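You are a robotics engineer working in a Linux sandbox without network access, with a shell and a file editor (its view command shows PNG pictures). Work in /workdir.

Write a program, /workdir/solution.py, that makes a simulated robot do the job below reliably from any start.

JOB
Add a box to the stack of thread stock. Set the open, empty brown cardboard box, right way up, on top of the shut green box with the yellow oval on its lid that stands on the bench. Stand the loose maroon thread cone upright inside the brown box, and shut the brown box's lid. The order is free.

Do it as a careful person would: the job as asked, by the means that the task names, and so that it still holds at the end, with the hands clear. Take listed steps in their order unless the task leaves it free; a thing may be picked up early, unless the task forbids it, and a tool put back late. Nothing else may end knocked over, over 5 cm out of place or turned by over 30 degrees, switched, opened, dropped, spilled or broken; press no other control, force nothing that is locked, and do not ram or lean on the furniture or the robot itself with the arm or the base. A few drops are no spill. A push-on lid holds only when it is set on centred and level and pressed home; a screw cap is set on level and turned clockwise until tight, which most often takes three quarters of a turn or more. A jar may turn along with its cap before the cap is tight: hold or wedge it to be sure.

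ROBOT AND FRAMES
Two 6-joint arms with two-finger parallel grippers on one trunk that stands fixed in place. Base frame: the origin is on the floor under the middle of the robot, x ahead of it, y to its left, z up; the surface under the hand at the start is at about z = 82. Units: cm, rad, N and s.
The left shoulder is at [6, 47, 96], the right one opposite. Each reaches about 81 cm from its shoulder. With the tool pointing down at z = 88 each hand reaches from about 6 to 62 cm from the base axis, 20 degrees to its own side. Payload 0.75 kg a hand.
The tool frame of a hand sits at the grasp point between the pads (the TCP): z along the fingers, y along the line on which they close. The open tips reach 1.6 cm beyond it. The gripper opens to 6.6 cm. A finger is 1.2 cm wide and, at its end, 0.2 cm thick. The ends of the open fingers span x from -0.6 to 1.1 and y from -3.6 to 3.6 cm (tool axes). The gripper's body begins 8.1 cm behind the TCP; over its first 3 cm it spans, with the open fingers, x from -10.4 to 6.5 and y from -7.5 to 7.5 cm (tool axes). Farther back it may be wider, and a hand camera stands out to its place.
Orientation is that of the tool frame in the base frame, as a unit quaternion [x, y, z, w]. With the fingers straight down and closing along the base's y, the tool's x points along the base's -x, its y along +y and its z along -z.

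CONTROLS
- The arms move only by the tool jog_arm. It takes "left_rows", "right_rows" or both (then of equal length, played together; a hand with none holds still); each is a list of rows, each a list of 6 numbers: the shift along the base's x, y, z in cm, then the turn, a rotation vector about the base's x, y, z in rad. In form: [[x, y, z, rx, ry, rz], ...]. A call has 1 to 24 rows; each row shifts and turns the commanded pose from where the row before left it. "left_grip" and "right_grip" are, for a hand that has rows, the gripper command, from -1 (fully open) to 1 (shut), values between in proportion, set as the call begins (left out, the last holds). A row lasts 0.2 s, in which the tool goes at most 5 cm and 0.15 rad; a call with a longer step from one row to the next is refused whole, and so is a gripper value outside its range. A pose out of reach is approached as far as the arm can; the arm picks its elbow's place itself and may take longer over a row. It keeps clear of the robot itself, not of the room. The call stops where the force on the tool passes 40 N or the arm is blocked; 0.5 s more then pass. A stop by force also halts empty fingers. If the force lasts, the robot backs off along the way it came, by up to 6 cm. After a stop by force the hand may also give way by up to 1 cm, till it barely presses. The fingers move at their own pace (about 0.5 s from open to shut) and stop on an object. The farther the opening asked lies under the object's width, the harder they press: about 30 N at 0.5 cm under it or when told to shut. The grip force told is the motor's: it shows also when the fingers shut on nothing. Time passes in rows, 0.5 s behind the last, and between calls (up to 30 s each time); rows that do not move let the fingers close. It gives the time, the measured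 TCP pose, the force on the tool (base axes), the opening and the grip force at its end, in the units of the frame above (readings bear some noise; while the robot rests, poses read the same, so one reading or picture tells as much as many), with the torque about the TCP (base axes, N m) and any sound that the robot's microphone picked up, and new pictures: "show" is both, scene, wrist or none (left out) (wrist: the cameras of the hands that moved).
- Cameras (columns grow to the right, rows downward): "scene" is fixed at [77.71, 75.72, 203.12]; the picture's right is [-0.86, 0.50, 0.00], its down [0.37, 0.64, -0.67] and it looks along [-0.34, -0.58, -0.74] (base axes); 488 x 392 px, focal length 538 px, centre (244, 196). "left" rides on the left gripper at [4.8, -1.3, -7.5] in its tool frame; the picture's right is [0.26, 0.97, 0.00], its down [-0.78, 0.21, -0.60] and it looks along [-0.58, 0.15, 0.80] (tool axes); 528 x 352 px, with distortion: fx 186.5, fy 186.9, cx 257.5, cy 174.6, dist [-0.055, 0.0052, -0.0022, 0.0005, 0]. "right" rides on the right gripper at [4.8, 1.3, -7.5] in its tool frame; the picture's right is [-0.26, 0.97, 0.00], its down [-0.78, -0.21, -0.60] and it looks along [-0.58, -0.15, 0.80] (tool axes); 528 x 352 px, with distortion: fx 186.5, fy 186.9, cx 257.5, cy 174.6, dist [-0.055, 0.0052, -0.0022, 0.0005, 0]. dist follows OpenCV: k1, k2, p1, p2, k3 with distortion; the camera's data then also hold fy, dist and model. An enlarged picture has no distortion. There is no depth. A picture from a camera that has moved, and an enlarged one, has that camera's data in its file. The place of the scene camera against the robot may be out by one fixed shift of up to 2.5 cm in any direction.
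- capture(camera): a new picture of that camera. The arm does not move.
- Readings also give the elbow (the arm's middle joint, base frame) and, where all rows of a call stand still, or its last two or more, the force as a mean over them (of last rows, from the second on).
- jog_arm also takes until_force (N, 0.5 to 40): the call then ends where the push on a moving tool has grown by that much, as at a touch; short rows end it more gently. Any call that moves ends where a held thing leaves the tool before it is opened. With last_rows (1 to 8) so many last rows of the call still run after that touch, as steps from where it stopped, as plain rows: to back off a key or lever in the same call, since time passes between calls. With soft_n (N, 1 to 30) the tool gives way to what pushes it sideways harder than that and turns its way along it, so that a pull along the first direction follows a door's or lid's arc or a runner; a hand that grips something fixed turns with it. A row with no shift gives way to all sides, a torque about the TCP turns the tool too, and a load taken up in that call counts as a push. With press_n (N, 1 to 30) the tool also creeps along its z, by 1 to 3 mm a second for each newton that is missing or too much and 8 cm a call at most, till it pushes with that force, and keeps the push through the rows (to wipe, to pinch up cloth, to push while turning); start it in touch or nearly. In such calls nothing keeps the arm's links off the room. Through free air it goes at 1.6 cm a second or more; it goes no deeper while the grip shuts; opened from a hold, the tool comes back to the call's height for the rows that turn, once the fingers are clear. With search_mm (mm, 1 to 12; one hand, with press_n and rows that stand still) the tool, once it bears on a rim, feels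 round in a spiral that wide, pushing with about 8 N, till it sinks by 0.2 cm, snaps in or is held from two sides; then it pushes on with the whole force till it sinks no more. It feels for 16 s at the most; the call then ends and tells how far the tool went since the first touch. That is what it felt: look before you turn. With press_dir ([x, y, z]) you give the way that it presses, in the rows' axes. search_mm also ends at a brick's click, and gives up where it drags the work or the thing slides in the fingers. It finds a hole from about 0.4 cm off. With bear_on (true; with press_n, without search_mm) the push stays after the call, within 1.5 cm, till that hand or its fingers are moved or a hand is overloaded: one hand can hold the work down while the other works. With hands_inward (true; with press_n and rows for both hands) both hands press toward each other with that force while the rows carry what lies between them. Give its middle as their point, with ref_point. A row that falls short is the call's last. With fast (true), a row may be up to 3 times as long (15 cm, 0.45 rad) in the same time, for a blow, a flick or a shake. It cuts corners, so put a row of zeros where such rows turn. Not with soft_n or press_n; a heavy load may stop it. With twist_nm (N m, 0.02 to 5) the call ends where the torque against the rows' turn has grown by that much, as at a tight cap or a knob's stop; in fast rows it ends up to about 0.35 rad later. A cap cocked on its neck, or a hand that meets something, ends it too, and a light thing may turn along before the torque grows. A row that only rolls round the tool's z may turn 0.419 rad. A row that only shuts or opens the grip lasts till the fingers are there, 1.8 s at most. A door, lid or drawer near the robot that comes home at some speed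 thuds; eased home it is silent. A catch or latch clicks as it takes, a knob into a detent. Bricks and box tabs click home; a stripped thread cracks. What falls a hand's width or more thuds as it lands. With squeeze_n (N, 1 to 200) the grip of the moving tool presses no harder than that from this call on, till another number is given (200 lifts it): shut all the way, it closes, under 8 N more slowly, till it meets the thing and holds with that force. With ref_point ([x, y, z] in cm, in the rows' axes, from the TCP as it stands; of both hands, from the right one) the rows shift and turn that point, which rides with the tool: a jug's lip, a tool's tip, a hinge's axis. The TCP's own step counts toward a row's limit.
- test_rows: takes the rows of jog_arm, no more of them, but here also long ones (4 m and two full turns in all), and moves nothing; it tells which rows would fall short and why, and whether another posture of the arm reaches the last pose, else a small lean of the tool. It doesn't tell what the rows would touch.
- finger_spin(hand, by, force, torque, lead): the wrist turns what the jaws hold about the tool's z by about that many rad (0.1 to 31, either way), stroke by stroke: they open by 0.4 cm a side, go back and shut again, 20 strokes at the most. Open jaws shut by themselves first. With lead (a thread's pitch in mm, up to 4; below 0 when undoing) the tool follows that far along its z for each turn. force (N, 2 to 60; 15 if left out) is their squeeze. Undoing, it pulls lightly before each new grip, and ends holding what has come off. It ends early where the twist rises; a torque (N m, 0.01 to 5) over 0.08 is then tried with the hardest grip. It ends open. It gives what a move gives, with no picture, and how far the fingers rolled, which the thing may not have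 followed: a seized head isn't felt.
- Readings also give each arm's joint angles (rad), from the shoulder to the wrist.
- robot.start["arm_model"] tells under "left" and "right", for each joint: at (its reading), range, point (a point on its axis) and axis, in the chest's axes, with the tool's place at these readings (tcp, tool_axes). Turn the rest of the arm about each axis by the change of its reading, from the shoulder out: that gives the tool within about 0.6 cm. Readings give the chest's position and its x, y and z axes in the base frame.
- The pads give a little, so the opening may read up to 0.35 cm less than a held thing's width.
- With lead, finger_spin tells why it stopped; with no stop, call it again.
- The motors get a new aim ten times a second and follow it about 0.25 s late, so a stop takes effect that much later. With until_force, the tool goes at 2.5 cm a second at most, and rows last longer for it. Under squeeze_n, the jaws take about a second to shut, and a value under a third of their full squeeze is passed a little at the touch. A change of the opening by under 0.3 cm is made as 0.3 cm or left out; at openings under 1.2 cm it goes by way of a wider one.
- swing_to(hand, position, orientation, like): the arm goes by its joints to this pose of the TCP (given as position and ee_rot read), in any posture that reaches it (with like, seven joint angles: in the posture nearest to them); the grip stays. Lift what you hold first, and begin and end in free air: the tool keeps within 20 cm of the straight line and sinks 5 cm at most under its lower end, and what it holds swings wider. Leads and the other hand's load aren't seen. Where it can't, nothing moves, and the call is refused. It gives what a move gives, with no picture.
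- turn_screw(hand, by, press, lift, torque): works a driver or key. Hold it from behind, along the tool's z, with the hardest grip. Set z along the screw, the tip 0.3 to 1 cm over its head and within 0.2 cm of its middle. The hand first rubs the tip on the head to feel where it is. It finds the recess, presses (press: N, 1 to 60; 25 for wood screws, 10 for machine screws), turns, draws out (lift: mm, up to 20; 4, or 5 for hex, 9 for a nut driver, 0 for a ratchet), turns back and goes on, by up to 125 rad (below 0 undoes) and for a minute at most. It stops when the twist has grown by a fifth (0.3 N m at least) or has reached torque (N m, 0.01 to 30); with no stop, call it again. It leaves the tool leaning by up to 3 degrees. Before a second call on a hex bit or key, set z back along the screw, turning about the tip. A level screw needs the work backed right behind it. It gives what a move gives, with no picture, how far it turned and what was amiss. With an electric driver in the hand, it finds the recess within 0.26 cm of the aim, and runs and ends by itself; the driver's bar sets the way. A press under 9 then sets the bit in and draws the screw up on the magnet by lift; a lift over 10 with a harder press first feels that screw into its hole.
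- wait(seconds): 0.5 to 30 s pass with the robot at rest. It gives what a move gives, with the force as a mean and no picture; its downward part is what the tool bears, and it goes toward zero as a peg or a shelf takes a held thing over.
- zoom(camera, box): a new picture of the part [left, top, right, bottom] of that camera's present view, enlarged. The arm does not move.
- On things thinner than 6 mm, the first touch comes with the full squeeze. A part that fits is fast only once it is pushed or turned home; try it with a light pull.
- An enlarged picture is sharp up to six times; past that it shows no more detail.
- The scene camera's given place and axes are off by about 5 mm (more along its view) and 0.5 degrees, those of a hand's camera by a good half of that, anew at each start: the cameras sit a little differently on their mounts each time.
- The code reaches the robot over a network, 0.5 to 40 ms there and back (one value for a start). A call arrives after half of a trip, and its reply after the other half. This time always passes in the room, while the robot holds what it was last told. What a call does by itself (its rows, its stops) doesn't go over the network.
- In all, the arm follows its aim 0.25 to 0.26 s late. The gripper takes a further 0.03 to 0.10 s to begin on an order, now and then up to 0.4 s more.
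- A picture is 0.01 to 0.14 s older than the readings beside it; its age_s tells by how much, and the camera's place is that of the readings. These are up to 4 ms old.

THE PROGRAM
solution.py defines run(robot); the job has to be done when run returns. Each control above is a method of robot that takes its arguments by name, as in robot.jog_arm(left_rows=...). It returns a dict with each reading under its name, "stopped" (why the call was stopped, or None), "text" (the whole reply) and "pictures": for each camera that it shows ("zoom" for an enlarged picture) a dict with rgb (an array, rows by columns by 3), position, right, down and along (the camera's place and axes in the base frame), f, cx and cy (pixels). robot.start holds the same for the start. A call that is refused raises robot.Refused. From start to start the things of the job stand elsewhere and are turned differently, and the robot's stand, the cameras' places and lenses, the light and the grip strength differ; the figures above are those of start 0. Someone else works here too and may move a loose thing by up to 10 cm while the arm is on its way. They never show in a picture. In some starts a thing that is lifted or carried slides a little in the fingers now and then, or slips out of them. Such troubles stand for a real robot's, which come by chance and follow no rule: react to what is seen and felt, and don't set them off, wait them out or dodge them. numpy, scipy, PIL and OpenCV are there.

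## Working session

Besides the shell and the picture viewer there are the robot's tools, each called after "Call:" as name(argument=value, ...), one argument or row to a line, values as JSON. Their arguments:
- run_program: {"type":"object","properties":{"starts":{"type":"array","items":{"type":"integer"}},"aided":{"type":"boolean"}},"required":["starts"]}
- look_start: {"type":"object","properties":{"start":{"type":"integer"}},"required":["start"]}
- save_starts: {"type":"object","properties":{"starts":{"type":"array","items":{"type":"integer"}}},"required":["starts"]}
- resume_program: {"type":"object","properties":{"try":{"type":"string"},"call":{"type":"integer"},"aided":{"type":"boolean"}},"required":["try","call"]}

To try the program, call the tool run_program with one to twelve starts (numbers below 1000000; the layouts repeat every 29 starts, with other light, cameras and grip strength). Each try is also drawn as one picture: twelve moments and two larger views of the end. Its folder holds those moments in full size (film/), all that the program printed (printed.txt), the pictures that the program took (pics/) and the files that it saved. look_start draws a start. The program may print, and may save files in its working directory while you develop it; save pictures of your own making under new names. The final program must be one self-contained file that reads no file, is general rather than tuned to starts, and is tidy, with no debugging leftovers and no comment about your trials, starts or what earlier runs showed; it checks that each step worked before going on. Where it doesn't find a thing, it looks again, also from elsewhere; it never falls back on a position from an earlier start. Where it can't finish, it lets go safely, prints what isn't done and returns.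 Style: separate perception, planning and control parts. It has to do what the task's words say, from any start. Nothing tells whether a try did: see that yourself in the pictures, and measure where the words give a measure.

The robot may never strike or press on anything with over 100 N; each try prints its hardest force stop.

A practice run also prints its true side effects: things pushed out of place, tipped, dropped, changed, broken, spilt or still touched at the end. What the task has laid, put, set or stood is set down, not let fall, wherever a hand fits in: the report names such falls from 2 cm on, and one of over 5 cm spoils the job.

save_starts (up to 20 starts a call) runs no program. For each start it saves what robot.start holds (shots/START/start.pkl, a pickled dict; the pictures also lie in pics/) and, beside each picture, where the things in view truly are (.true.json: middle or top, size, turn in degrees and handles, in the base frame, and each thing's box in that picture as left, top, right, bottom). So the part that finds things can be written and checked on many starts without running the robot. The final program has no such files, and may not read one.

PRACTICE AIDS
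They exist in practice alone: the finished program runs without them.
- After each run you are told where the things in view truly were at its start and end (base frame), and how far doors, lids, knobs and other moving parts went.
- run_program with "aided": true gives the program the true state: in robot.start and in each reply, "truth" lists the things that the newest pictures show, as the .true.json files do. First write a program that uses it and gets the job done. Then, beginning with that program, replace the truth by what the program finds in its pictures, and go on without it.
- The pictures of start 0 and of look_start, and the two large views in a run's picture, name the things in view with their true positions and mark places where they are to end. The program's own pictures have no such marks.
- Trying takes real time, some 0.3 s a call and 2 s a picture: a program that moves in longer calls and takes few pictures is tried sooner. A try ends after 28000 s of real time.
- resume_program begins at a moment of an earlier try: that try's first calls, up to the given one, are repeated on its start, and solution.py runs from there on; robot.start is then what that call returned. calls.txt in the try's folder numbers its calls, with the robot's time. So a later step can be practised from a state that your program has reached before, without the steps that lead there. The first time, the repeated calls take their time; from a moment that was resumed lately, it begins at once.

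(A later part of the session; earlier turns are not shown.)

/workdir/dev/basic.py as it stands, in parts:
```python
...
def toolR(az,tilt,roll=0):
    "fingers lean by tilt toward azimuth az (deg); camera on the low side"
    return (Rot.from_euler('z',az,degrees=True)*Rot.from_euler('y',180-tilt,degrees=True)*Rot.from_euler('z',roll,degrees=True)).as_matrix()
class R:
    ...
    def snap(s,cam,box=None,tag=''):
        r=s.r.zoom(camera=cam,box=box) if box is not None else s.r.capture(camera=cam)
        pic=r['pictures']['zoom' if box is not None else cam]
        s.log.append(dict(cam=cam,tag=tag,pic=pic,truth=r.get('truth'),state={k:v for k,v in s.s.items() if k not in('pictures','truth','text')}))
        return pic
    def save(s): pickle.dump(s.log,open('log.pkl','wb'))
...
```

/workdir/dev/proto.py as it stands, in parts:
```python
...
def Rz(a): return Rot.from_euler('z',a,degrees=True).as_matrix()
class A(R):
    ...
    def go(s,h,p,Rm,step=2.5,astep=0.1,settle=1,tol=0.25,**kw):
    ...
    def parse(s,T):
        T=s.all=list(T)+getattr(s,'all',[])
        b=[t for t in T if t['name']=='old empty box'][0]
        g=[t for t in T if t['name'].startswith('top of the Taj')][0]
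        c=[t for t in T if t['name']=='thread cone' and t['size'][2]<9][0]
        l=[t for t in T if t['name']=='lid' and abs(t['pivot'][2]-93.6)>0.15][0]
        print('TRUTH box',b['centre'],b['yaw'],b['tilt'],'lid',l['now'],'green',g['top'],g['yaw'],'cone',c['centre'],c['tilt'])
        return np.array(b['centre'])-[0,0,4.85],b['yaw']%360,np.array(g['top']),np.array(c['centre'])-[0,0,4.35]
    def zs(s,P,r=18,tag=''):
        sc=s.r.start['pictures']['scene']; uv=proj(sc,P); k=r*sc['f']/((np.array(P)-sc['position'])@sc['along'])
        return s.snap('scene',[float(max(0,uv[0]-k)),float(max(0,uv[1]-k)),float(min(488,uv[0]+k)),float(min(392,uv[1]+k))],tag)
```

View /workdir/pics/z.png

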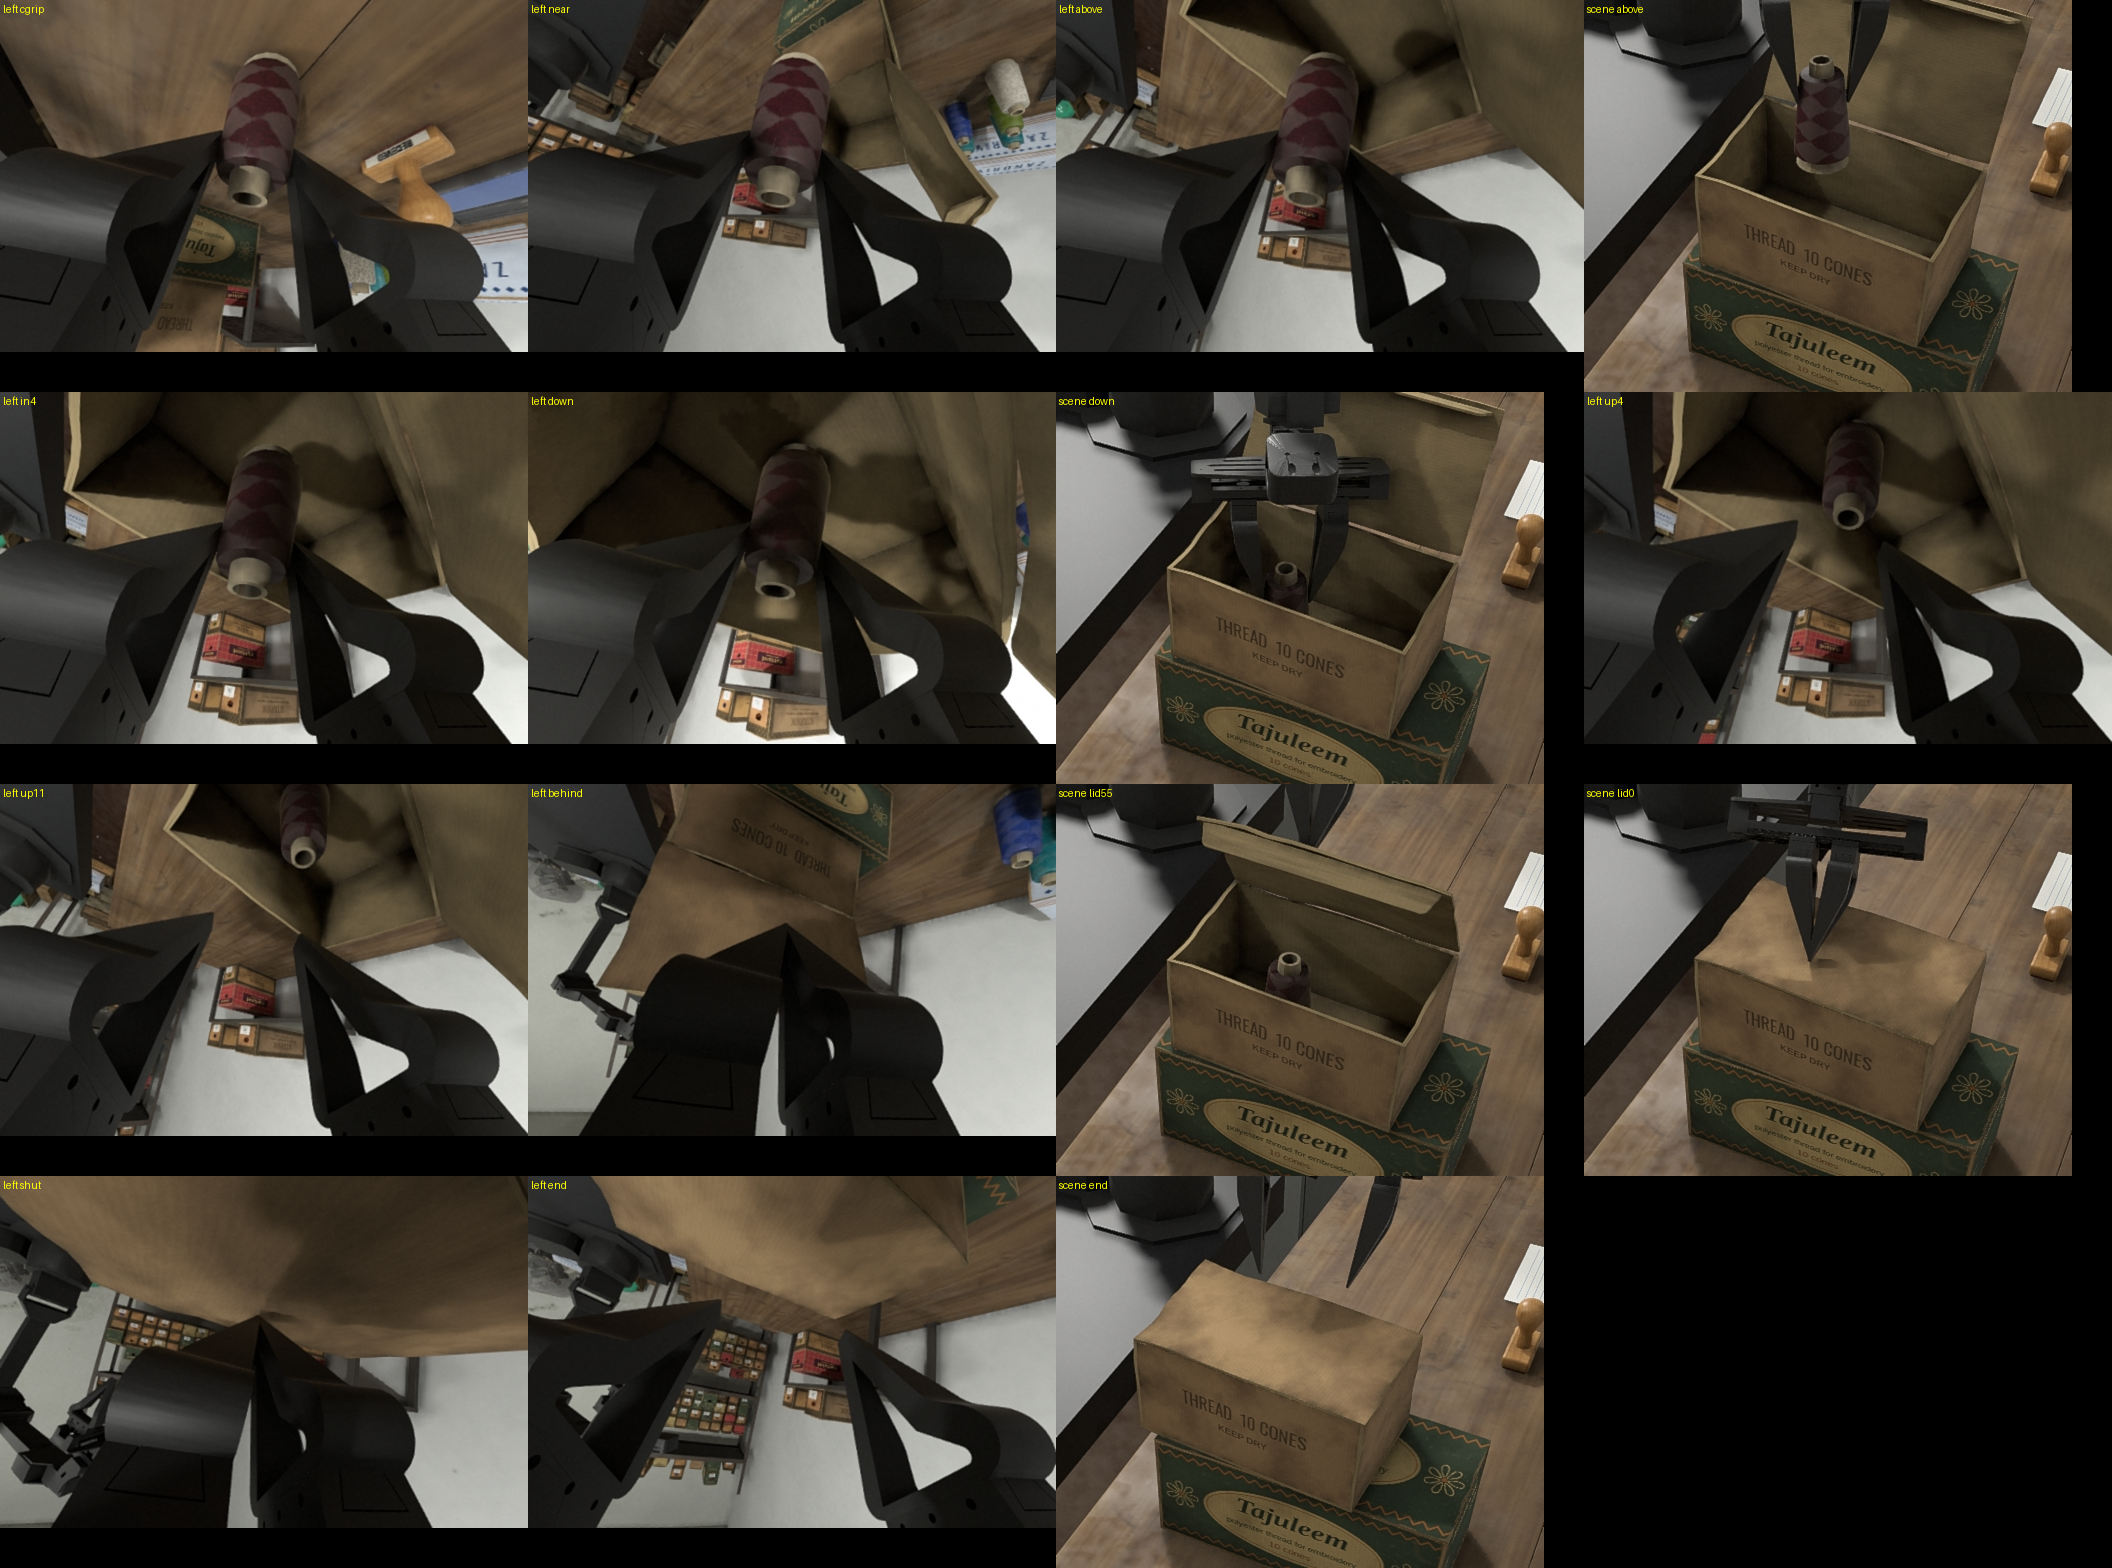

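```bash
cd /workdir; cat > solution.py <<'E'
import sys; sys.path.insert(0,'/workdir/dev')
from proto import *
def run(robot):
  a=A(robot)
  try:
    B,y,G,C=a.parse(a.T)
    a.go('left',[26,40,114],toolR(0,0),settle=0)
    a.go('right',[24,-44,114],toolR(0,0),settle=0)
    a.snap('scene',tag='full'); a.zs(B+[0,0,9],19,'B'); a.zs(G-[0,0,5],19,'G'); a.zs(C+[0,0,4],9,'C')
    def look(h,target,az,back,up,t,tag,zoom=None):
        p=np.array(target)-back*Rz(az)[:,0]+[0,0,up]
        a.go(h,p,toolR(az,t),step=4,astep=.14,settle=0); pic=a.snap(h,tag=tag)
    azB=np.degrees(np.arctan2(B[1]+47,B[0]-6)); azG=np.degrees(np.arctan2(G[1]+47,G[0]-6)); azL=np.degrees(np.arctan2(G[1]-47,G[0]-6))
    look('right',B,azB,16,30,10,'B1')
    look('right',B,azB,16,27,30,'B2')
    look('right',B,y+180,11,24,35,'B3')
    look('right',G,azG,18,20,30,'G1')
    look('right',G,azG+25,16,17,35,'G2')
    a.go('right',[24,-44,114],toolR(0,0),settle=0,step=4)
    look('left',G,azL,18,20,30,'G3')
    look('left',G,azL-15,14,15,25,'G4')
    look('left',C,-70,5,25,10,'C1')
    look('left',C,-80,5,18,22,'C2')
    look('left',C,-90,2,13,25,'C3')
    pic=a.log[-1]['pic']; a.snap('left',[170,10,350,130],'C3z')
  finally: a.save()
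E
```

```text
(no output)
```

Call:
run_program(
  starts=[2,4,7,12,13,16,19,22,32,23],
  aided=true,
)

```text
start 2: the program ran to its end; ended at 34 s after 28 calls; force stops 0; side effects: none; picture: runs/009_start2/film.png
truly, at the start (base frame, cm): old empty box middle [61.5, -27.1, 86.8], turned 127.0 degrees; top of the Tajuleem box of red thread top [50.0, 5.0, 93.8], turned -90.0 degrees; thread cone middle [41.3, 20.1, 86.4], turned 101.0 degrees; lid middle [66.4, -33.7, 98.0], turned to 110.0 degrees (shut 0.0, open 130.0); thread cone middle [40.0, 7.6, 87.7], turned -90.0 degrees; lid middle [50.0, 4.4, 93.6], turned to -0.0 degrees (shut 0.0, open 130.0); Tajuleem box of red thread middle [50.0, 5.0, 87.7], turned -90.0 degrees
truly, at the end (base frame, cm): old empty box middle [61.5, -27.1, 86.8], turned 127.0 degrees; top of the Tajuleem box of red thread top [50.0, 5.0, 93.8], turned -90.0 degrees; thread cone middle [41.3, 20.1, 86.4], turned 101.0 degrees; lid middle [66.4, -33.7, 98.0], turned to 110.0 degrees (shut 0.0, open 130.0); thread cone middle [40.0, 7.6, 87.7], turned -90.0 degrees; lid middle [50.0, 4.4, 93.6], turned to -0.0 degrees (shut 0.0, open 130.0); Tajuleem box of red thread middle [50.0, 5.0, 87.7], turned -90.0 degrees; thread cone middle [69.0, 27.0, 87.4], turned 20.0 degrees; sample drawer middle [49.7, 6.0, 70.2], slid to 0.0 (shut 0.0, open 32.0); thread cone middle [77.0, 20.0, 87.4], turned -80.0 degrees; thread cone middle [84.5, 21.0, 87.4], turned 120.0 degrees
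truly, parts that move: lid turns from 0 (shut) to 130 (open) degrees: 110 at the start, 110 to 110 on the way, 110 at the end; lid turns from 0 (shut) to 130 (open) degrees: -0 at the start, -0 to -0 on the way, -0 at the end; lid turns from 0 (shut) to 130 (open) degrees: 110 at the start, 110 to 110 on the way, 110 at the end; stationery drawer slides from 0 (shut) to 320 (open) mm: 0 at the start, 0 to 0 on the way, 0 at the end; sample drawer slides from 0 (shut) to 320 (open) mm: 0 at the start, 0 to 0 on the way, 0 at the end
TRUTH box [61.5, -27.1, 86.8] 127.0 0 lid 110.0 green [50.0, 5.0, 93.8] -90.0 cone [41.3, 20.1, 86.4] 0
left [ 26.  40. 114.] its 0 err [0.19 0.09 0.59] [-0.8  0.3 -0. ] F [8.5, -4.3, 6.3] w 6.59 0.0 reach 43.5
right [ 24. -44. 114.] its 0 err [0.41 0.08 0.24] [0.1 0.3 0. ] F [10.2, 2.7, 7.9] w 6.59 0.0 reach 42.2
right [ 46.4 -32.5 112. ] its 0 err [-0.27 -0.19 -0.06] [ 0.5  0.7 -0.2] F [-14.8, -5.8, -8.7] w 6.59 0.0 reach 53.2
right [ 46.4 -32.5 109. ] its 0 err [ 0.21  0.05 -1.13] [-0.1  1.9  0.3] F [14.2, 6.8, 4.7] w 6.59 0.1 reach 44.8
right [ 54.9 -18.3 106. ] its 0 err [-0.62 -1.08 -0.33] [-0.7  0.7  4.7] F [-10.1, -11.5, -3.2] w 6.59 0.0 reach 62.4
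right [ 38.4  -8.7 113.8] its 0 err [-0.33 -0.55 -1.94] [-1.1  2.4  4.4] F [2.9, 4.2, -5.3] w 6.59 0.0 reach 53.3
right [ 45.8 -10.4 110.8] its 0 err [-0.78 -1.17 -0.15] [-0.5  0.9  4.4] F [-16.7, -9.8, -9.0] w 6.59 0.1 reach 54.5
right [ 24. -44. 114.] its 0 err [-0.26 -0.77  0.19] [3.  0.7 3.9] F [9.5, 2.2, 7.1] w 6.59 0.2 reach 42.2
left [ 37.   17.4 113.8] its 0 err [-0.28  0.52  0.26] [-0.2  1.  -0.1] F [-6.8, 6.2, -3.7] w 6.59 0.3 reach 48.1
left [ 42.7  17.  108.8] its 0 err [-0.6   0.38  0.24] [-0.5  1.  -0.1] F [-12.2, 7.3, -8.3] w 6.59 0.1 reach 50.2
left [ 39.6  24.8 107. ] its 0 err [ 0.11 -0.06 -0.46] [-0.2  2.4  0.2] F [13.5, -9.0, 4.3] w 6.59 0.1 reach 48.5
left [ 40.4  25.  100.1] its 0 err [-0.14  0.38 -0.08] [ 0.6  2.5 -0.5] F [10.8, -5.6, 2.9] w 6.59 0.1 reach 42.7
left [41.3 22.1 95.1] its 0 err [-0.3   0.6   0.69] [-0.1  1.6 -0.1] F [-4.1, 2.8, 2.0] w 6.59 0.1 reach 42.6

start 4: the program ran to its end; ended at 29 s after 28 calls; force stops 0; side effects: none; picture: runs/009_start4/film.png
truly, at the start (base frame, cm): old empty box middle [50.0, -22.9, 86.8], turned 173.0 degrees; top of the Tajuleem box of red thread top [45.0, 5.0, 93.8], turned -90.0 degrees; thread cone middle [47.0, 18.6, 86.4], turned 129.0 degrees; lid middle [58.1, -23.9, 98.0], turned to 110.0 degrees (shut 0.0, open 130.0); rubber stamp middle [56.0, 38.0, 85.9], turned -90.0 degrees; lid middle [45.0, 4.4, 93.6], turned to -0.0 degrees (shut 0.0, open 130.0); index card middle [55.5, 53.5, 82.1], turned -90.0 degrees; Tajuleem box of red thread middle [45.0, 5.0, 87.7], turned -90.0 degrees; fresh shade label middle [64.5, 53.5, 82.2], turned -90.0 degrees; label backing card middle [64.5, 53.5, 82.1], turned 180.0 degrees; nail brush middle [57.0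, 69.0, 83.7], turned -90.0 degrees; thread cone middle [64.0, 27.0, 87.4], turned 20.0 degrees; shop scale tare button middle [69.7, 61.0, 88.4], slid to -0.0 (shut 0.0, open 0.2); ink pad middle [71.0, 41.0, 82.8], turned -90.0 degrees; supplies drawer middle [44.7, 55.0, 70.2], slid to 0.0 (shut 0.0, open 32.0)
truly, at the end (base frame, cm): old empty box middle [50.0, -22.9, 86.8], turned 173.0 degrees; top of the Tajuleem box of red thread top [45.0, 5.0, 93.8], turned -90.0 degrees; thread cone middle [47.0, 18.6, 86.4], turned 129.0 degrees; lid middle [58.1, -23.9, 98.0], turned to 110.0 degrees (shut 0.0, open 130.0); lid middle [45.0, 4.4, 93.6], turned to -0.0 degrees (shut 0.0, open 130.0); Tajuleem box of red thread middle [45.0, 5.0, 87.7], turned -90.0 degrees; thread cone middle [64.0, 27.0, 87.4], turned 20.0 degrees; rubber stamp middle [56.0, 38.0, 85.9], turned -90.0 degrees; thread cone middle [72.0, 20.0, 87.4], turned -80.0 degrees; thread cone middle [72.0, 28.0, 87.4], turned 70.0 degrees; sample drawer middle [44.7, 6.0, 70.2], slid to 0.0 (shut 0.0, open 32.0); ink pad middle [71.0, 41.0, 82.8], turned -90.0 degrees; thread cone middle [79.5, 21.0, 87.4], turned 120.0 degrees; thread cone middle [79.0, 29.5, 87.4], turned 170.0 degrees; index card middle [55.5, 53.5, 82.1], turned -90.0 degrees; fresh shade label middle [64.5, 53.5, 82.2], turned -90.0 degrees
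truly, parts that move: lid turns from 0 (shut) to 130 (open) degrees: 110 at the start, 110 to 110 on the way, 110 at the end; lid turns from 0 (shut) to 130 (open) degrees: -0 at the start, -0 to -0 on the way, -0 at the end; shop scale tare button slides from 0 (shut) to 2 (open) mm: -0 at the start, -0 to -0 on the way, -0 at the end; supplies drawer slides from 0 (shut) to 320 (open) mm: 0 at the start, 0 to 0 on the way, 0 at the end; sample drawer slides from 0 (shut) to 320 (open) mm: 0 at the start, 0 to 0 on the way, 0 at the end
TRUTH box [50.0, -22.9, 86.8] 173.0 0 lid 110.0 green [45.0, 5.0, 93.8] -90.0 cone [47.0, 18.6, 86.4] 0
left [ 26.  40. 114.] its 0 err [ 0.49 -0.13  0.18] [0.2 0.1 0. ] F [11.1, -2.7, 9.3] w 6.59 0.1 reach 43.5
right [ 24. -44. 114.] its 0 err [ 0.36 -0.12  0.34] [ 0.3 -0.1 -0.3] F [9.5, 1.8, 7.9] w 6.59 0.0 reach 42.2
right [ 36.  -30.6 112. ] its 0 err [-0.36 -0.31  0.2 ] [ 0.5  0.9 -0.5] F [-10.7, -5.4, -9.4] w 6.59 0.0 reach 47.0
right [ 36.  -30.6 109. ] its 0 err [ 0.16 -0.01 -0.03] [-0.1  1.3  0.1] F [11.1, 6.6, 7.7] w 6.59 0.0 reach 38.7
right [ 39.1 -21.6 106. ] its 0 err [-0.38 -0.47 -0.11] [0.1 0.2 0.5] F [-7.3, -13.8, -7.0] w 6.59 0.1 reach 43.4
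right [ 34.2  -9.4 113.8] its 0 err [-0.02 -0.35 -0.25] [ 0.   0.6 -0. ] F [-9.5, -12.2, -12.4] w 6.59 0.1 reach 51.0
right [ 41.7 -10.7 110.8] its 0 err [-0.15 -0.33 -0.26] [-0.2  1.   0.4] F [-15.8, -9.8, -9.3] w 6.59 0.1 reach 52.1
right [ 24. -44. 114.] its 0 err [0.09 0.07 0.3 ] [0.3 0.1 0.1] F [7.7, 1.4, 4.6] w 6.59 0.1 reach 42.2
left [ 32.8  18.2 113.8] its 0 err [-0.27  0.28 -0.22] [-0.   0.1  0.5] F [-7.0, 9.2, -9.1] w 6.59 0.1 reach 45.7
left [ 38.5  17.4 108.8] its 0 err [-0.29  0.2  -0.16] [-0.1  0.2  0.2] F [-13.4, 7.9, -9.8] w 6.59 0.1 reach 47.5
left [ 45.3  23.3 107. ] its 0 err [-0.47  0.09 -0.24] [-0.5  0.3  0.2] F [-16.6, 8.6, -9.5] w 6.59 0.0 reach 53.1
left [ 46.1  23.5 100.1] its 0 err [ 0.01  0.03 -0.48] [ 0.3  1.1 -0.2] F [11.6, -5.8, 4.8] w 6.59 0.1 reach 47.7
left [47.  20.6 95.1] its 0 err [-0.21  0.36  0.17] [-0.5  0.4  0.3] F [-4.0, 2.6, 3.1] w 6.59 0.0 reach 47.9

start 7: the program ran to its end; ended at 31 s after 28 calls; force stops 0; side effects: none; picture: runs/009_start7/film.png
truly, at the start (base frame, cm): old empty box middle [60.0, -23.8, 86.8], turned -127.0 degrees; top of the Tajuleem box of red thread top [50.0, 0.0, 93.8], turned -90.0 degrees; thread cone middle [39.9, 10.8, 86.4], turned 44.0 degrees; heap box top [60.0, -23.8, 82.3], turned -127.0 degrees; lid middle [64.9, -17.3, 98.0], turned to 110.0 degrees (shut 0.0, open 130.0); thread cone middle [40.0, 2.7, 87.7], turned -90.0 degrees; lid middle [50.0, -0.6, 93.6], turned to -0.0 degrees (shut 0.0, open 130.0); thread cone middle [40.0, -2.4, 87.7], turned -53.0 degrees; Tajuleem box of red thread middle [50.0, 0.0, 87.7], turned -90.0 degrees
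truly, at the end (base frame, cm): old empty box middle [60.0, -23.8, 86.8], turned -127.0 degrees; top of the Tajuleem box of red thread top [50.0, 0.0, 93.8], turned -90.0 degrees; thread cone middle [39.9, 10.8, 86.4], turned 44.0 degrees; lid middle [64.9, -17.3, 98.0], turned to 110.0 degrees (shut 0.0, open 130.0); thread cone middle [40.0, 2.7, 87.7], turned -90.0 degrees; lid middle [50.0, -0.6, 93.6], turned to -0.0 degrees (shut 0.0, open 130.0); Tajuleem box of red thread middle [50.0, 0.0, 87.7], turned -90.0 degrees; sample drawer middle [49.6, 1.0, 70.2], slid to 0.0 (shut 0.0, open 32.0); rubber stamp middle [61.0, 33.0, 85.9], turned -90.0 degrees; thread cone middle [69.0, 22.0, 87.4], turned 20.0 degrees; thread cone middle [77.0, 15.0, 87.4], turned -80.0 degrees; thread cone middle [77.0, 23.0, 87.4], turned 70.0 degrees; index card middle [60.5, 48.5, 82.1], turned -90.0 degrees; ink pad middle [76.0, 36.0, 82.8], turned -90.0 degrees
truly, parts that move: lid turns from 0 (shut) to 130 (open) degrees: 110 at the start, 110 to 110 on the way, 110 at the end; lid turns from 0 (shut) to 130 (open) degrees: -0 at the start, -0 to -0 on the way, -0 at the end; lid turns from 0 (shut) to 130 (open) degrees: 110 at the start, 110 to 110 on the way, 110 at the end; stationery drawer slides from 0 (shut) to 320 (open) mm: 0 at the start, 0 to 0 on the way, 0 at the end; sample drawer slides from 0 (shut) to 320 (open) mm: 0 at the start, 0 to 0 on the way, 0 at the end
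TRUTH box [60.0, -23.8, 86.8] -127.0 0 lid 110.0 green [50.0, 0.0, 93.8] -90.0 cone [39.9, 10.8, 86.4] 0
left [ 26.  40. 114.] its 0 err [0.14 0.2  0.66] [-0.8  0.5 -0. ] F [8.7, -5.0, 8.0] w 6.6 0.1 reach 43.5
right [ 24. -44. 114.] its 0 err [0.31 0.01 0.21] [0.5 0.2 0. ] F [9.6, 2.2, 6.8] w 6.6 0.1 reach 42.2
right [ 45.3 -30.1 112. ] its 0 err [-0.33 -0.43  0.02] [ 0.6  0.6 -0. ] F [-15.0, -5.4, -8.3] w 6.6 0.0 reach 53.1
right [ 45.3 -30.1 109. ] its 0 err [ 0.27  0.02 -0.93] [-0.1  2.1  0.5] F [14.8, 6.7, 5.9] w 6.6 0.1 reach 44.6
right [ 53.4 -32.6 106. ] its 0 err [-0.36 -0.17 -0.15] [0.8 0.9 0.3] F [-15.4, 0.0, -7.2] w 6.6 0.2 reach 48.6
right [ 37.7 -13.1 113.8] its 0 err [ 0.04 -0.21 -0.48] [0.4 1.  0.3] F [-7.1, -9.2, -9.7] w 6.6 0.0 reach 50.6
right [ 45.  -15.2 110.8] its 0 err [-0.15 -0.04 -0.19] [0.3 1.  0.3] F [-15.2, -7.4, -8.7] w 6.6 0.1 reach 51.6
right [ 24. -44. 114.] its 0 err [0.38 0.06 0.3 ] [ 0.8 -0.1  0.5] F [9.2, 3.6, 7.3] w 6.6 0.0 reach 42.2
left [ 37.7  13.1 113.8] its 0 err [-0.25  0.47  0.23] [0.  1.2 0. ] F [-10.0, 10.8, -8.8] w 6.6 0.0 reach 50.6
left [ 43.4  12.3 108.8] its 0 err [-0.36  0.28  0.15] [-0.4  1.2 -0.2] F [-13.7, 9.7, -9.3] w 6.6 0.1 reach 53.0
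left [ 38.2  15.5 107. ] its 0 err [ 0.3  -0.15 -0.61] [0.4 2.2 0.1] F [16.0, -11.8, 4.7] w 6.6 0.0 reach 52.0
left [ 39.   15.7 100.1] its 0 err [-0.04  0.25 -0.51] [ 0.8  2.6 -0.4] F [14.1, -10.7, 2.6] w 6.6 0.0 reach 45.7
left [39.9 12.8 95.1] its 0 err [-0.18  0.68  0.39] [ 0.4  1.9 -0.2] F [-10.1, 8.3, -0.3] w 6.6 0.0 reach 45.9

start 12: the program ran to its end; ended at 28 s after 28 calls; force stops 0; side effects: none; picture: runs/009_start12/film.png
truly, at the start (base frame, cm): old empty box middle [42.9, -17.7, 86.8], turned -143.0 degrees; top of the Tajuleem box of red thread top [40.0, 5.0, 93.8], turned -90.0 degrees; thread cone middle [48.2, 26.3, 86.4], turned 142.0 degrees; heap box top [42.9, -17.7, 82.3], turned -143.0 degrees; lid middle [49.4, -12.8, 98.0], turned to 110.0 degrees (shut 0.0, open 130.0); rubber stamp middle [51.0, 38.0, 85.9], turned -90.0 degrees; index card middle [50.5, 53.5, 82.1], turned -90.0 degrees; lid middle [40.0, 4.4, 93.6], turned to -0.0 degrees (shut 0.0, open 130.0); fresh shade label middle [59.5, 53.5, 82.2], turned -90.0 degrees; label backing card middle [59.5, 53.5, 82.1], turned -180.0 degrees; shop scale tare button middle [64.6, 61.0, 88.4], slid to -0.0 (shut 0.0, open 0.2); thread cone middle [59.0, 27.0, 87.4], turned 20.0 degrees; nail brush middle [52.0, 69.0, 83.7], turned -90.0 degrees; ink pad middle [66.0, 41.0, 82.8], turned -90.0 degrees; Tajuleem box of red thread middle [40.0, 5.0, 87.7], turned -90.0 degrees; thread cone middle [67.0, 28.0, 87.4], turned 70.0 degrees
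truly, at the end (base frame, cm): old empty box middle [42.9, -17.7, 86.8], turned -143.0 degrees; top of the Tajuleem box of red thread top [40.0, 5.0, 93.8], turned -90.0 degrees; thread cone middle [48.2, 26.3, 86.4], turned 142.0 degrees; heap box top [42.9, -17.7, 82.3], turned -143.0 degrees; lid middle [49.4, -12.8, 98.0], turned to 110.0 degrees (shut 0.0, open 130.0); thread cone middle [59.0, 27.0, 87.4], turned 20.0 degrees; rubber stamp middle [51.0, 38.0, 85.9], turned -90.0 degrees; thread cone middle [67.0, 28.0, 87.4], turned 70.0 degrees; thread cone middle [67.0, 20.0, 87.4], turned -80.0 degrees; ink pad middle [66.0, 41.0, 82.8], turned -90.0 degrees; lid middle [40.0, 4.4, 93.6], turned to -0.0 degrees (shut 0.0, open 130.0); Tajuleem box of red thread middle [40.0, 5.0, 87.7], turned -90.0 degrees; thread cone middle [74.0, 29.5, 87.4], turned 170.0 degrees; index card middle [50.5, 53.5, 82.1], turned -90.0 degrees; thread cone middle [74.5, 21.0, 87.4], turned 120.0 degrees; fresh shade label middle [59.5, 53.5, 82.2], turned -90.0 degrees
truly, parts that move: lid turns from 0 (shut) to 130 (open) degrees: 110 at the start, 110 to 110 on the way, 110 at the end; lid turns from 0 (shut) to 130 (open) degrees: -0 at the start, -0 to -0 on the way, -0 at the end; shop scale tare button slides from 0 (shut) to 2 (open) mm: -0 at the start, -0 to -0 on the way, -0 at the end
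TRUTH box [42.9, -17.7, 86.8] -143.0 0 lid 110.0 green [40.0, 5.0, 93.8] -90.0 cone [48.2, 26.3, 86.4] 0
left [ 26.  40. 114.] its 0 err [ 0.26 -0.14  0.27] [ 0.3  0.1 -0.1] F [11.1, -4.7, 9.7] w 6.61 0.1 reach 43.5
right [ 24. -44. 114.] its 0 err [0.26 0.04 0.26] [ 0.3  0.  -0.1] F [10.8, 3.7, 8.7] w 6.61 0.0 reach 42.2
right [ 30.4 -27.6 112. ] its 0 err [-0.43 -0.55  0.03] [ 0.3  0.9 -0.6] F [-9.2, -8.7, -9.6] w 6.61 0.0 reach 45.1
right [ 30.4 -27.6 109. ] its 0 err [ 0.05 -0.03 -0.12] [-0.2  1.3  0.4] F [9.8, 6.7, 8.4] w 6.61 0.1 reach 36.9
right [ 34.1 -24.3 106. ] its 0 err [-0.31 -0.38  0.56] [0.5 0.  0.3] F [1.6, -0.6, 7.8] w 6.61 0.0 reach 36.1
right [ 30.1 -10.1 113.8] its 0 err [-0.02 -0.21 -0.09] [0.1 0.5 0. ] F [-7.4, -12.4, -11.6] w 6.61 0.0 reach 49.0
right [ 37.7 -10.8 110.8] its 0 err [-0.17 -0.26 -0.24] [-0.   1.1  0.1] F [-14.2, -10.6, -9.9] w 6.61 0.0 reach 49.9
right [ 24. -44. 114.] its 0 err [0.21 0.03 0.11] [0.8 0.  0.3] F [9.0, 2.7, 8.6] w 6.61 0.1 reach 42.2
left [ 28.7  19.  113.8] its 0 err [-0.26  0.33  0.23] [-0.2 -0.3  0.5] F [-1.8, 4.4, -1.0] w 6.61 0.2 reach 43.7
left [ 34.3  17.8 108.8] its 0 err [-0.53  0.1  -0.11] [-0.1  0.1  0.1] F [-11.5, 8.2, -9.8] w 6.61 0.0 reach 45.1
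left [ 46.5  31.  107. ] its 0 err [-0.3  -0.2   0.02] [-0.8  0.2  0.1] F [-16.8, 4.7, -10.3] w 6.61 0.1 reach 51.5
left [ 47.3  31.2 100.1] its 0 err [-0.11 -0.01  0.57] [-0.3  0.1  0.1] F [3.3, -1.5, 6.4] w 6.61 0.0 reach 46.7
left [48.2 28.3 95.1] its 0 err [-0.17  0.29  0.36] [-0.5  0.2  0.1] F [0.1, 0.6, 4.1] w 6.61 0.0 reach 46.7

start 13: the program ran to its end; ended at 32 s after 28 calls; force stops 0; side effects: none; picture: runs/009_start13/film.png
truly, at the start (base frame, cm): old empty box middle [50.3, -23.0, 86.8], turned 138.0 degrees; top of the Tajuleem box of red thread top [45.0, 10.0, 93.8], turned -90.0 degrees; thread cone middle [41.1, 40.5, 86.4], turned 59.0 degrees; heap box top [50.3, -23.0, 82.3], turned 138.0 degrees; lid middle [56.4, -28.4, 98.0], turned to 110.0 degrees (shut 0.0, open 130.0); lid middle [45.0, 9.4, 93.6], turned to -0.0 degrees (shut 0.0, open 130.0); rubber stamp middle [56.0, 43.0, 85.9], turned -90.0 degrees; Tajuleem box of red thread middle [45.0, 10.0, 87.7], turned -90.0 degrees; index card middle [55.5, 58.5, 82.1], turned -90.0 degrees
truly, at the end (base frame, cm): old empty box middle [50.3, -23.0, 86.8], turned 138.0 degrees; top of the Tajuleem box of red thread top [45.0, 10.0, 93.8], turned -90.0 degrees; thread cone middle [41.1, 40.5, 86.4], turned 59.0 degrees; lid middle [56.4, -28.4, 98.0], turned to 110.0 degrees (shut 0.0, open 130.0); rubber stamp middle [56.0, 43.0, 85.9], turned -90.0 degrees; thread cone middle [64.0, 32.0, 87.4], turned 20.0 degrees; ink pad middle [71.0, 46.0, 82.8], turned -90.0 degrees; thread cone middle [72.0, 33.0, 87.4], turned 70.0 degrees; lid middle [45.0, 9.4, 93.6], turned to -0.0 degrees (shut 0.0, open 130.0); Tajuleem box of red thread middle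 [45.0, 10.0, 87.7], turned -90.0 degrees; thread cone middle [72.0, 25.0, 87.4], turned -80.0 degrees; thread cone middle [79.0, 34.5, 87.4], turned 170.0 degrees; sample drawer middle [44.7, 11.0, 70.2], slid to 0.0 (shut 0.0, open 32.0); thread cone middle [79.5, 26.0, 87.4], turned 120.0 degrees
truly, parts that move: lid turns from 0 (shut) to 130 (open) degrees: 110 at the start, 110 to 110 on the way, 110 at the end; lid turns from 0 (shut) to 130 (open) degrees: -0 at the start, -0 to -0 on the way, -0 at the end; stationery drawer slides from 0 (shut) to 320 (open) mm: 0 at the start, 0 to 0 on the way, 0 at the end; sample drawer slides from 0 (shut) to 320 (open) mm: 0 at the start, 0 to 0 on the way, 0 at the end
TRUTH box [50.3, -23.0, 86.8] 138.0 0 lid 110.0 green [45.0, 10.0, 93.8] -90.0 cone [41.1, 40.5, 86.4] 0
left [ 26.  40. 114.] its 0 err [ 0.14  0.12 -0.09] [ 0.3  0.5 -0.1] F [9.9, -2.7, 9.6] w 6.59 0.0 reach 43.5
right [ 24. -44. 114.] its 0 err [ 0.2  -0.08  0.34] [ 0.5 -0.2  0. ] F [9.3, 2.6, 9.4] w 6.59 0.1 reach 42.2
right [ 36.2 -30.6 112. ] its 0 err [-0.42 -0.42  0.04] [ 0.4  0.8 -0.5] F [-11.2, -6.7, -8.8] w 6.59 0.0 reach 47.2
right [ 36.2 -30.6 109. ] its 0 err [ 0.1  -0.02 -0.05] [0.2 1.5 0.2] F [10.7, 7.5, 8.0] w 6.59 0.0 reach 38.9
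right [ 42.1 -15.6 106. ] its 0 err [-0.21 -0.33 -0.02] [-0.8 -0.2  0.6] F [-11.9, -18.0, -8.1] w 6.59 0.1 reach 54.6
right [ 34.8  -4.9 113.8] its 0 err [-0.22 -0.18 -0.1 ] [0.1 0.7 0. ] F [-7.3, -10.1, -7.2] w 6.59 0.1 reach 54.0
right [ 42.4  -5.8 110.8] its 0 err [-0.27 -0.16 -0.16] [ 0.1  0.9 -0.1] F [-17.8, -13.0, -11.9] w 6.59 0.1 reach 55.3
right [ 24. -44. 114.] its 0 err [ 0.36 -0.09  0.37] [ 0.6 -0.2  0.1] F [8.8, 2.4, 8.3] w 6.59 0.0 reach 42.2
left [ 31.9  22.4 113.8] its 0 err [-0.13  0.2   0.04] [-0.2 -0.   0.7] F [-0.3, 2.3, 3.4] w 6.59 0.0 reach 43.6
left [ 37.7  21.9 108.8] its 0 err [-0.45  0.18 -0.44] [0.3 0.4 0. ] F [-10.7, 6.1, -6.2] w 6.59 0.1 reach 44.9
left [ 39.4  45.2 107. ] its 0 err [-0.32  0.02 -0.17] [-0.9  0.5  0.1] F [-11.5, -1.4, -8.0] w 6.59 0.0 reach 44.5
left [ 40.2  45.4 100.1] its 0 err [-0.22  0.12  0.38] [-0.3 -0.1 -0.1] F [1.8, -0.3, 6.3] w 6.59 0.0 reach 40.4
left [41.1 42.5 95.1] its 0 err [-0.16  0.16  0.34] [-0.3  0.4  0.1] F [2.4, 0.4, 6.8] w 6.59 0.1 reach 39.3

start 16: the program ran to its end; ended at 33 s after 29 calls; force stops 0; side effects: none; picture: runs/009_start16/film.png
truly, at the start (base frame, cm): old empty box middle [50.1, -31.2, 86.8], turned 104.0 degrees; top of the Tajuleem box of red thread top [40.0, 0.0, 93.8], turned -90.0 degrees; thread cone middle [31.4, 24.3, 86.4], turned -136.0 degrees; heap box top [50.1, -31.2, 82.3], turned 104.0 degrees; lid middle [52.1, -39.1, 98.0], turned to 110.0 degrees (shut 0.0, open 130.0); index card middle [50.5, 48.5, 82.1], turned -90.0 degrees; rubber stamp middle [51.0, 33.0, 85.9], turned -90.0 degrees; nail brush middle [52.0, 64.0, 83.7], turned -90.0 degrees; shop scale tare button middle [64.6, 56.0, 88.4], slid to -0.0 (shut 0.0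, open 0.2); fresh shade label middle [59.5, 48.5, 82.2], turned -90.0 degrees; label backing card middle [59.5, 48.5, 82.1], turned -180.0 degrees; lid middle [40.0, -0.6, 93.6], turned to -0.0 degrees (shut 0.0, open 130.0); spent cardboard core middle [51.0, 75.0, 87.4], turned 180.0 degrees; ink pad middle [66.0, 36.0, 82.8], turned -90.0 degrees; thread cone middle [59.0, 22.0, 87.4], turned 20.0 degrees; Tajuleem box of red thread middle [40.0, 0.0, 87.7], turned -90.0 degrees
truly, at the end (base frame, cm): old empty box middle [50.1, -31.2, 86.8], turned 104.0 degrees; top of the Tajuleem box of red thread top [40.0, 0.0, 93.8], turned -90.0 degrees; thread cone middle [31.4, 24.3, 86.4], turned -136.0 degrees; heap box top [50.1, -31.2, 82.3], turned 104.0 degrees; lid middle [52.1, -39.1, 98.0], turned to 110.0 degrees (shut 0.0, open 130.0); rubber stamp middle [51.0, 33.0, 85.9], turned -90.0 degrees; lid middle [40.0, -0.6, 93.6], turned to -0.0 degrees (shut 0.0, open 130.0); Tajuleem box of red thread middle [40.0, 0.0, 87.7], turned -90.0 degrees; thread cone middle [59.0, 22.0, 87.4], turned 20.0 degrees; index card middle [50.5, 48.5, 82.1], turned -90.0 degrees; ink pad middle [66.0, 36.0, 82.8], turned -90.0 degrees; thread cone middle [67.0, 23.0, 87.4], turned 70.0 degrees; sample drawer middle [39.6, 1.0, 70.2], slid to 0.0 (shut 0.0, open 32.0); fresh shade label middle [59.5, 48.5, 82.2], turned -90.0 degrees; thread cone middle [67.0, 15.0, 87.4], turned -80.0 degrees; label backing card middle [59.5, 48.5, 82.1], turned -180.0 degrees
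truly, parts that move: lid turns from 0 (shut) to 130 (open) degrees: 110 at the start, 110 to 110 on the way, 110 at the end; shop scale tare button slides from 0 (shut) to 2 (open) mm: -0 at the start, -0 to -0 on the way, -0 at the end; lid turns from 0 (shut) to 130 (open) degrees: -0 at the start, -0 to -0 on the way, -0 at the end; lid turns from 0 (shut) to 130 (open) degrees: 110 at the start, 110 to 110 on the way, 110 at the end; stationery drawer slides from 0 (shut) to 320 (open) mm: 0 at the start, 0 to 0 on the way, 0 at the end; sample drawer slides from 0 (shut) to 320 (open) mm: 0 at the start, 0 to 0 on the way, 0 at the end
TRUTH box [50.1, -31.2, 86.8] 104.0 0 lid 110.0 green [40.0, 0.0, 93.8] -90.0 cone [31.4, 24.3, 86.4] 0
left [ 26.  40. 114.] its 0 err [ 0.39 -0.19  0.15] [0.2 0.1 0.1] F [11.5, -2.6, 7.9] w 6.61 0.1 reach 43.5
right [ 24. -44. 114.] its 0 err [0.34 0.01 0.13] [0.2 0.3 0. ] F [9.5, 3.8, 9.1] w 6.61 0.0 reach 42.2
right [ 35.  -36.6 112. ] its 0 err [-0.39 -0.22  0.04] [ 0.2  0.6 -0.2] F [-11.3, -4.0, -8.7] w 6.61 0.1 reach 44.9
right [ 35.  -36.6 109. ] its 0 err [ 0.08  0.07 -0.22] [0.  1.2 0.3] F [11.0, 5.4, 7.2] w 6.61 0.0 reach 36.8
right [ 47.4 -20.5 106. ] its 0 err [-0.16  0.08 -0.22] [-1.   0.2  0.4] F [-21.5, -22.2, -10.7] w 6.61 0.0 reach 60.0
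right [ 29.4 -14.6 113.8] its 0 err [ 0.14  0.28 -0.88] [-0.7  0.8 -0. ] F [9.4, 14.2, 7.7] w 6.61 0.0 reach 46.2
right [ 37.  -15.7 110.8] its 0 err [-0.31 -0.25 -0.25] [0.2 0.7 0.2] F [-13.0, -7.7, -9.2] w 6.61 0.0 reach 46.9
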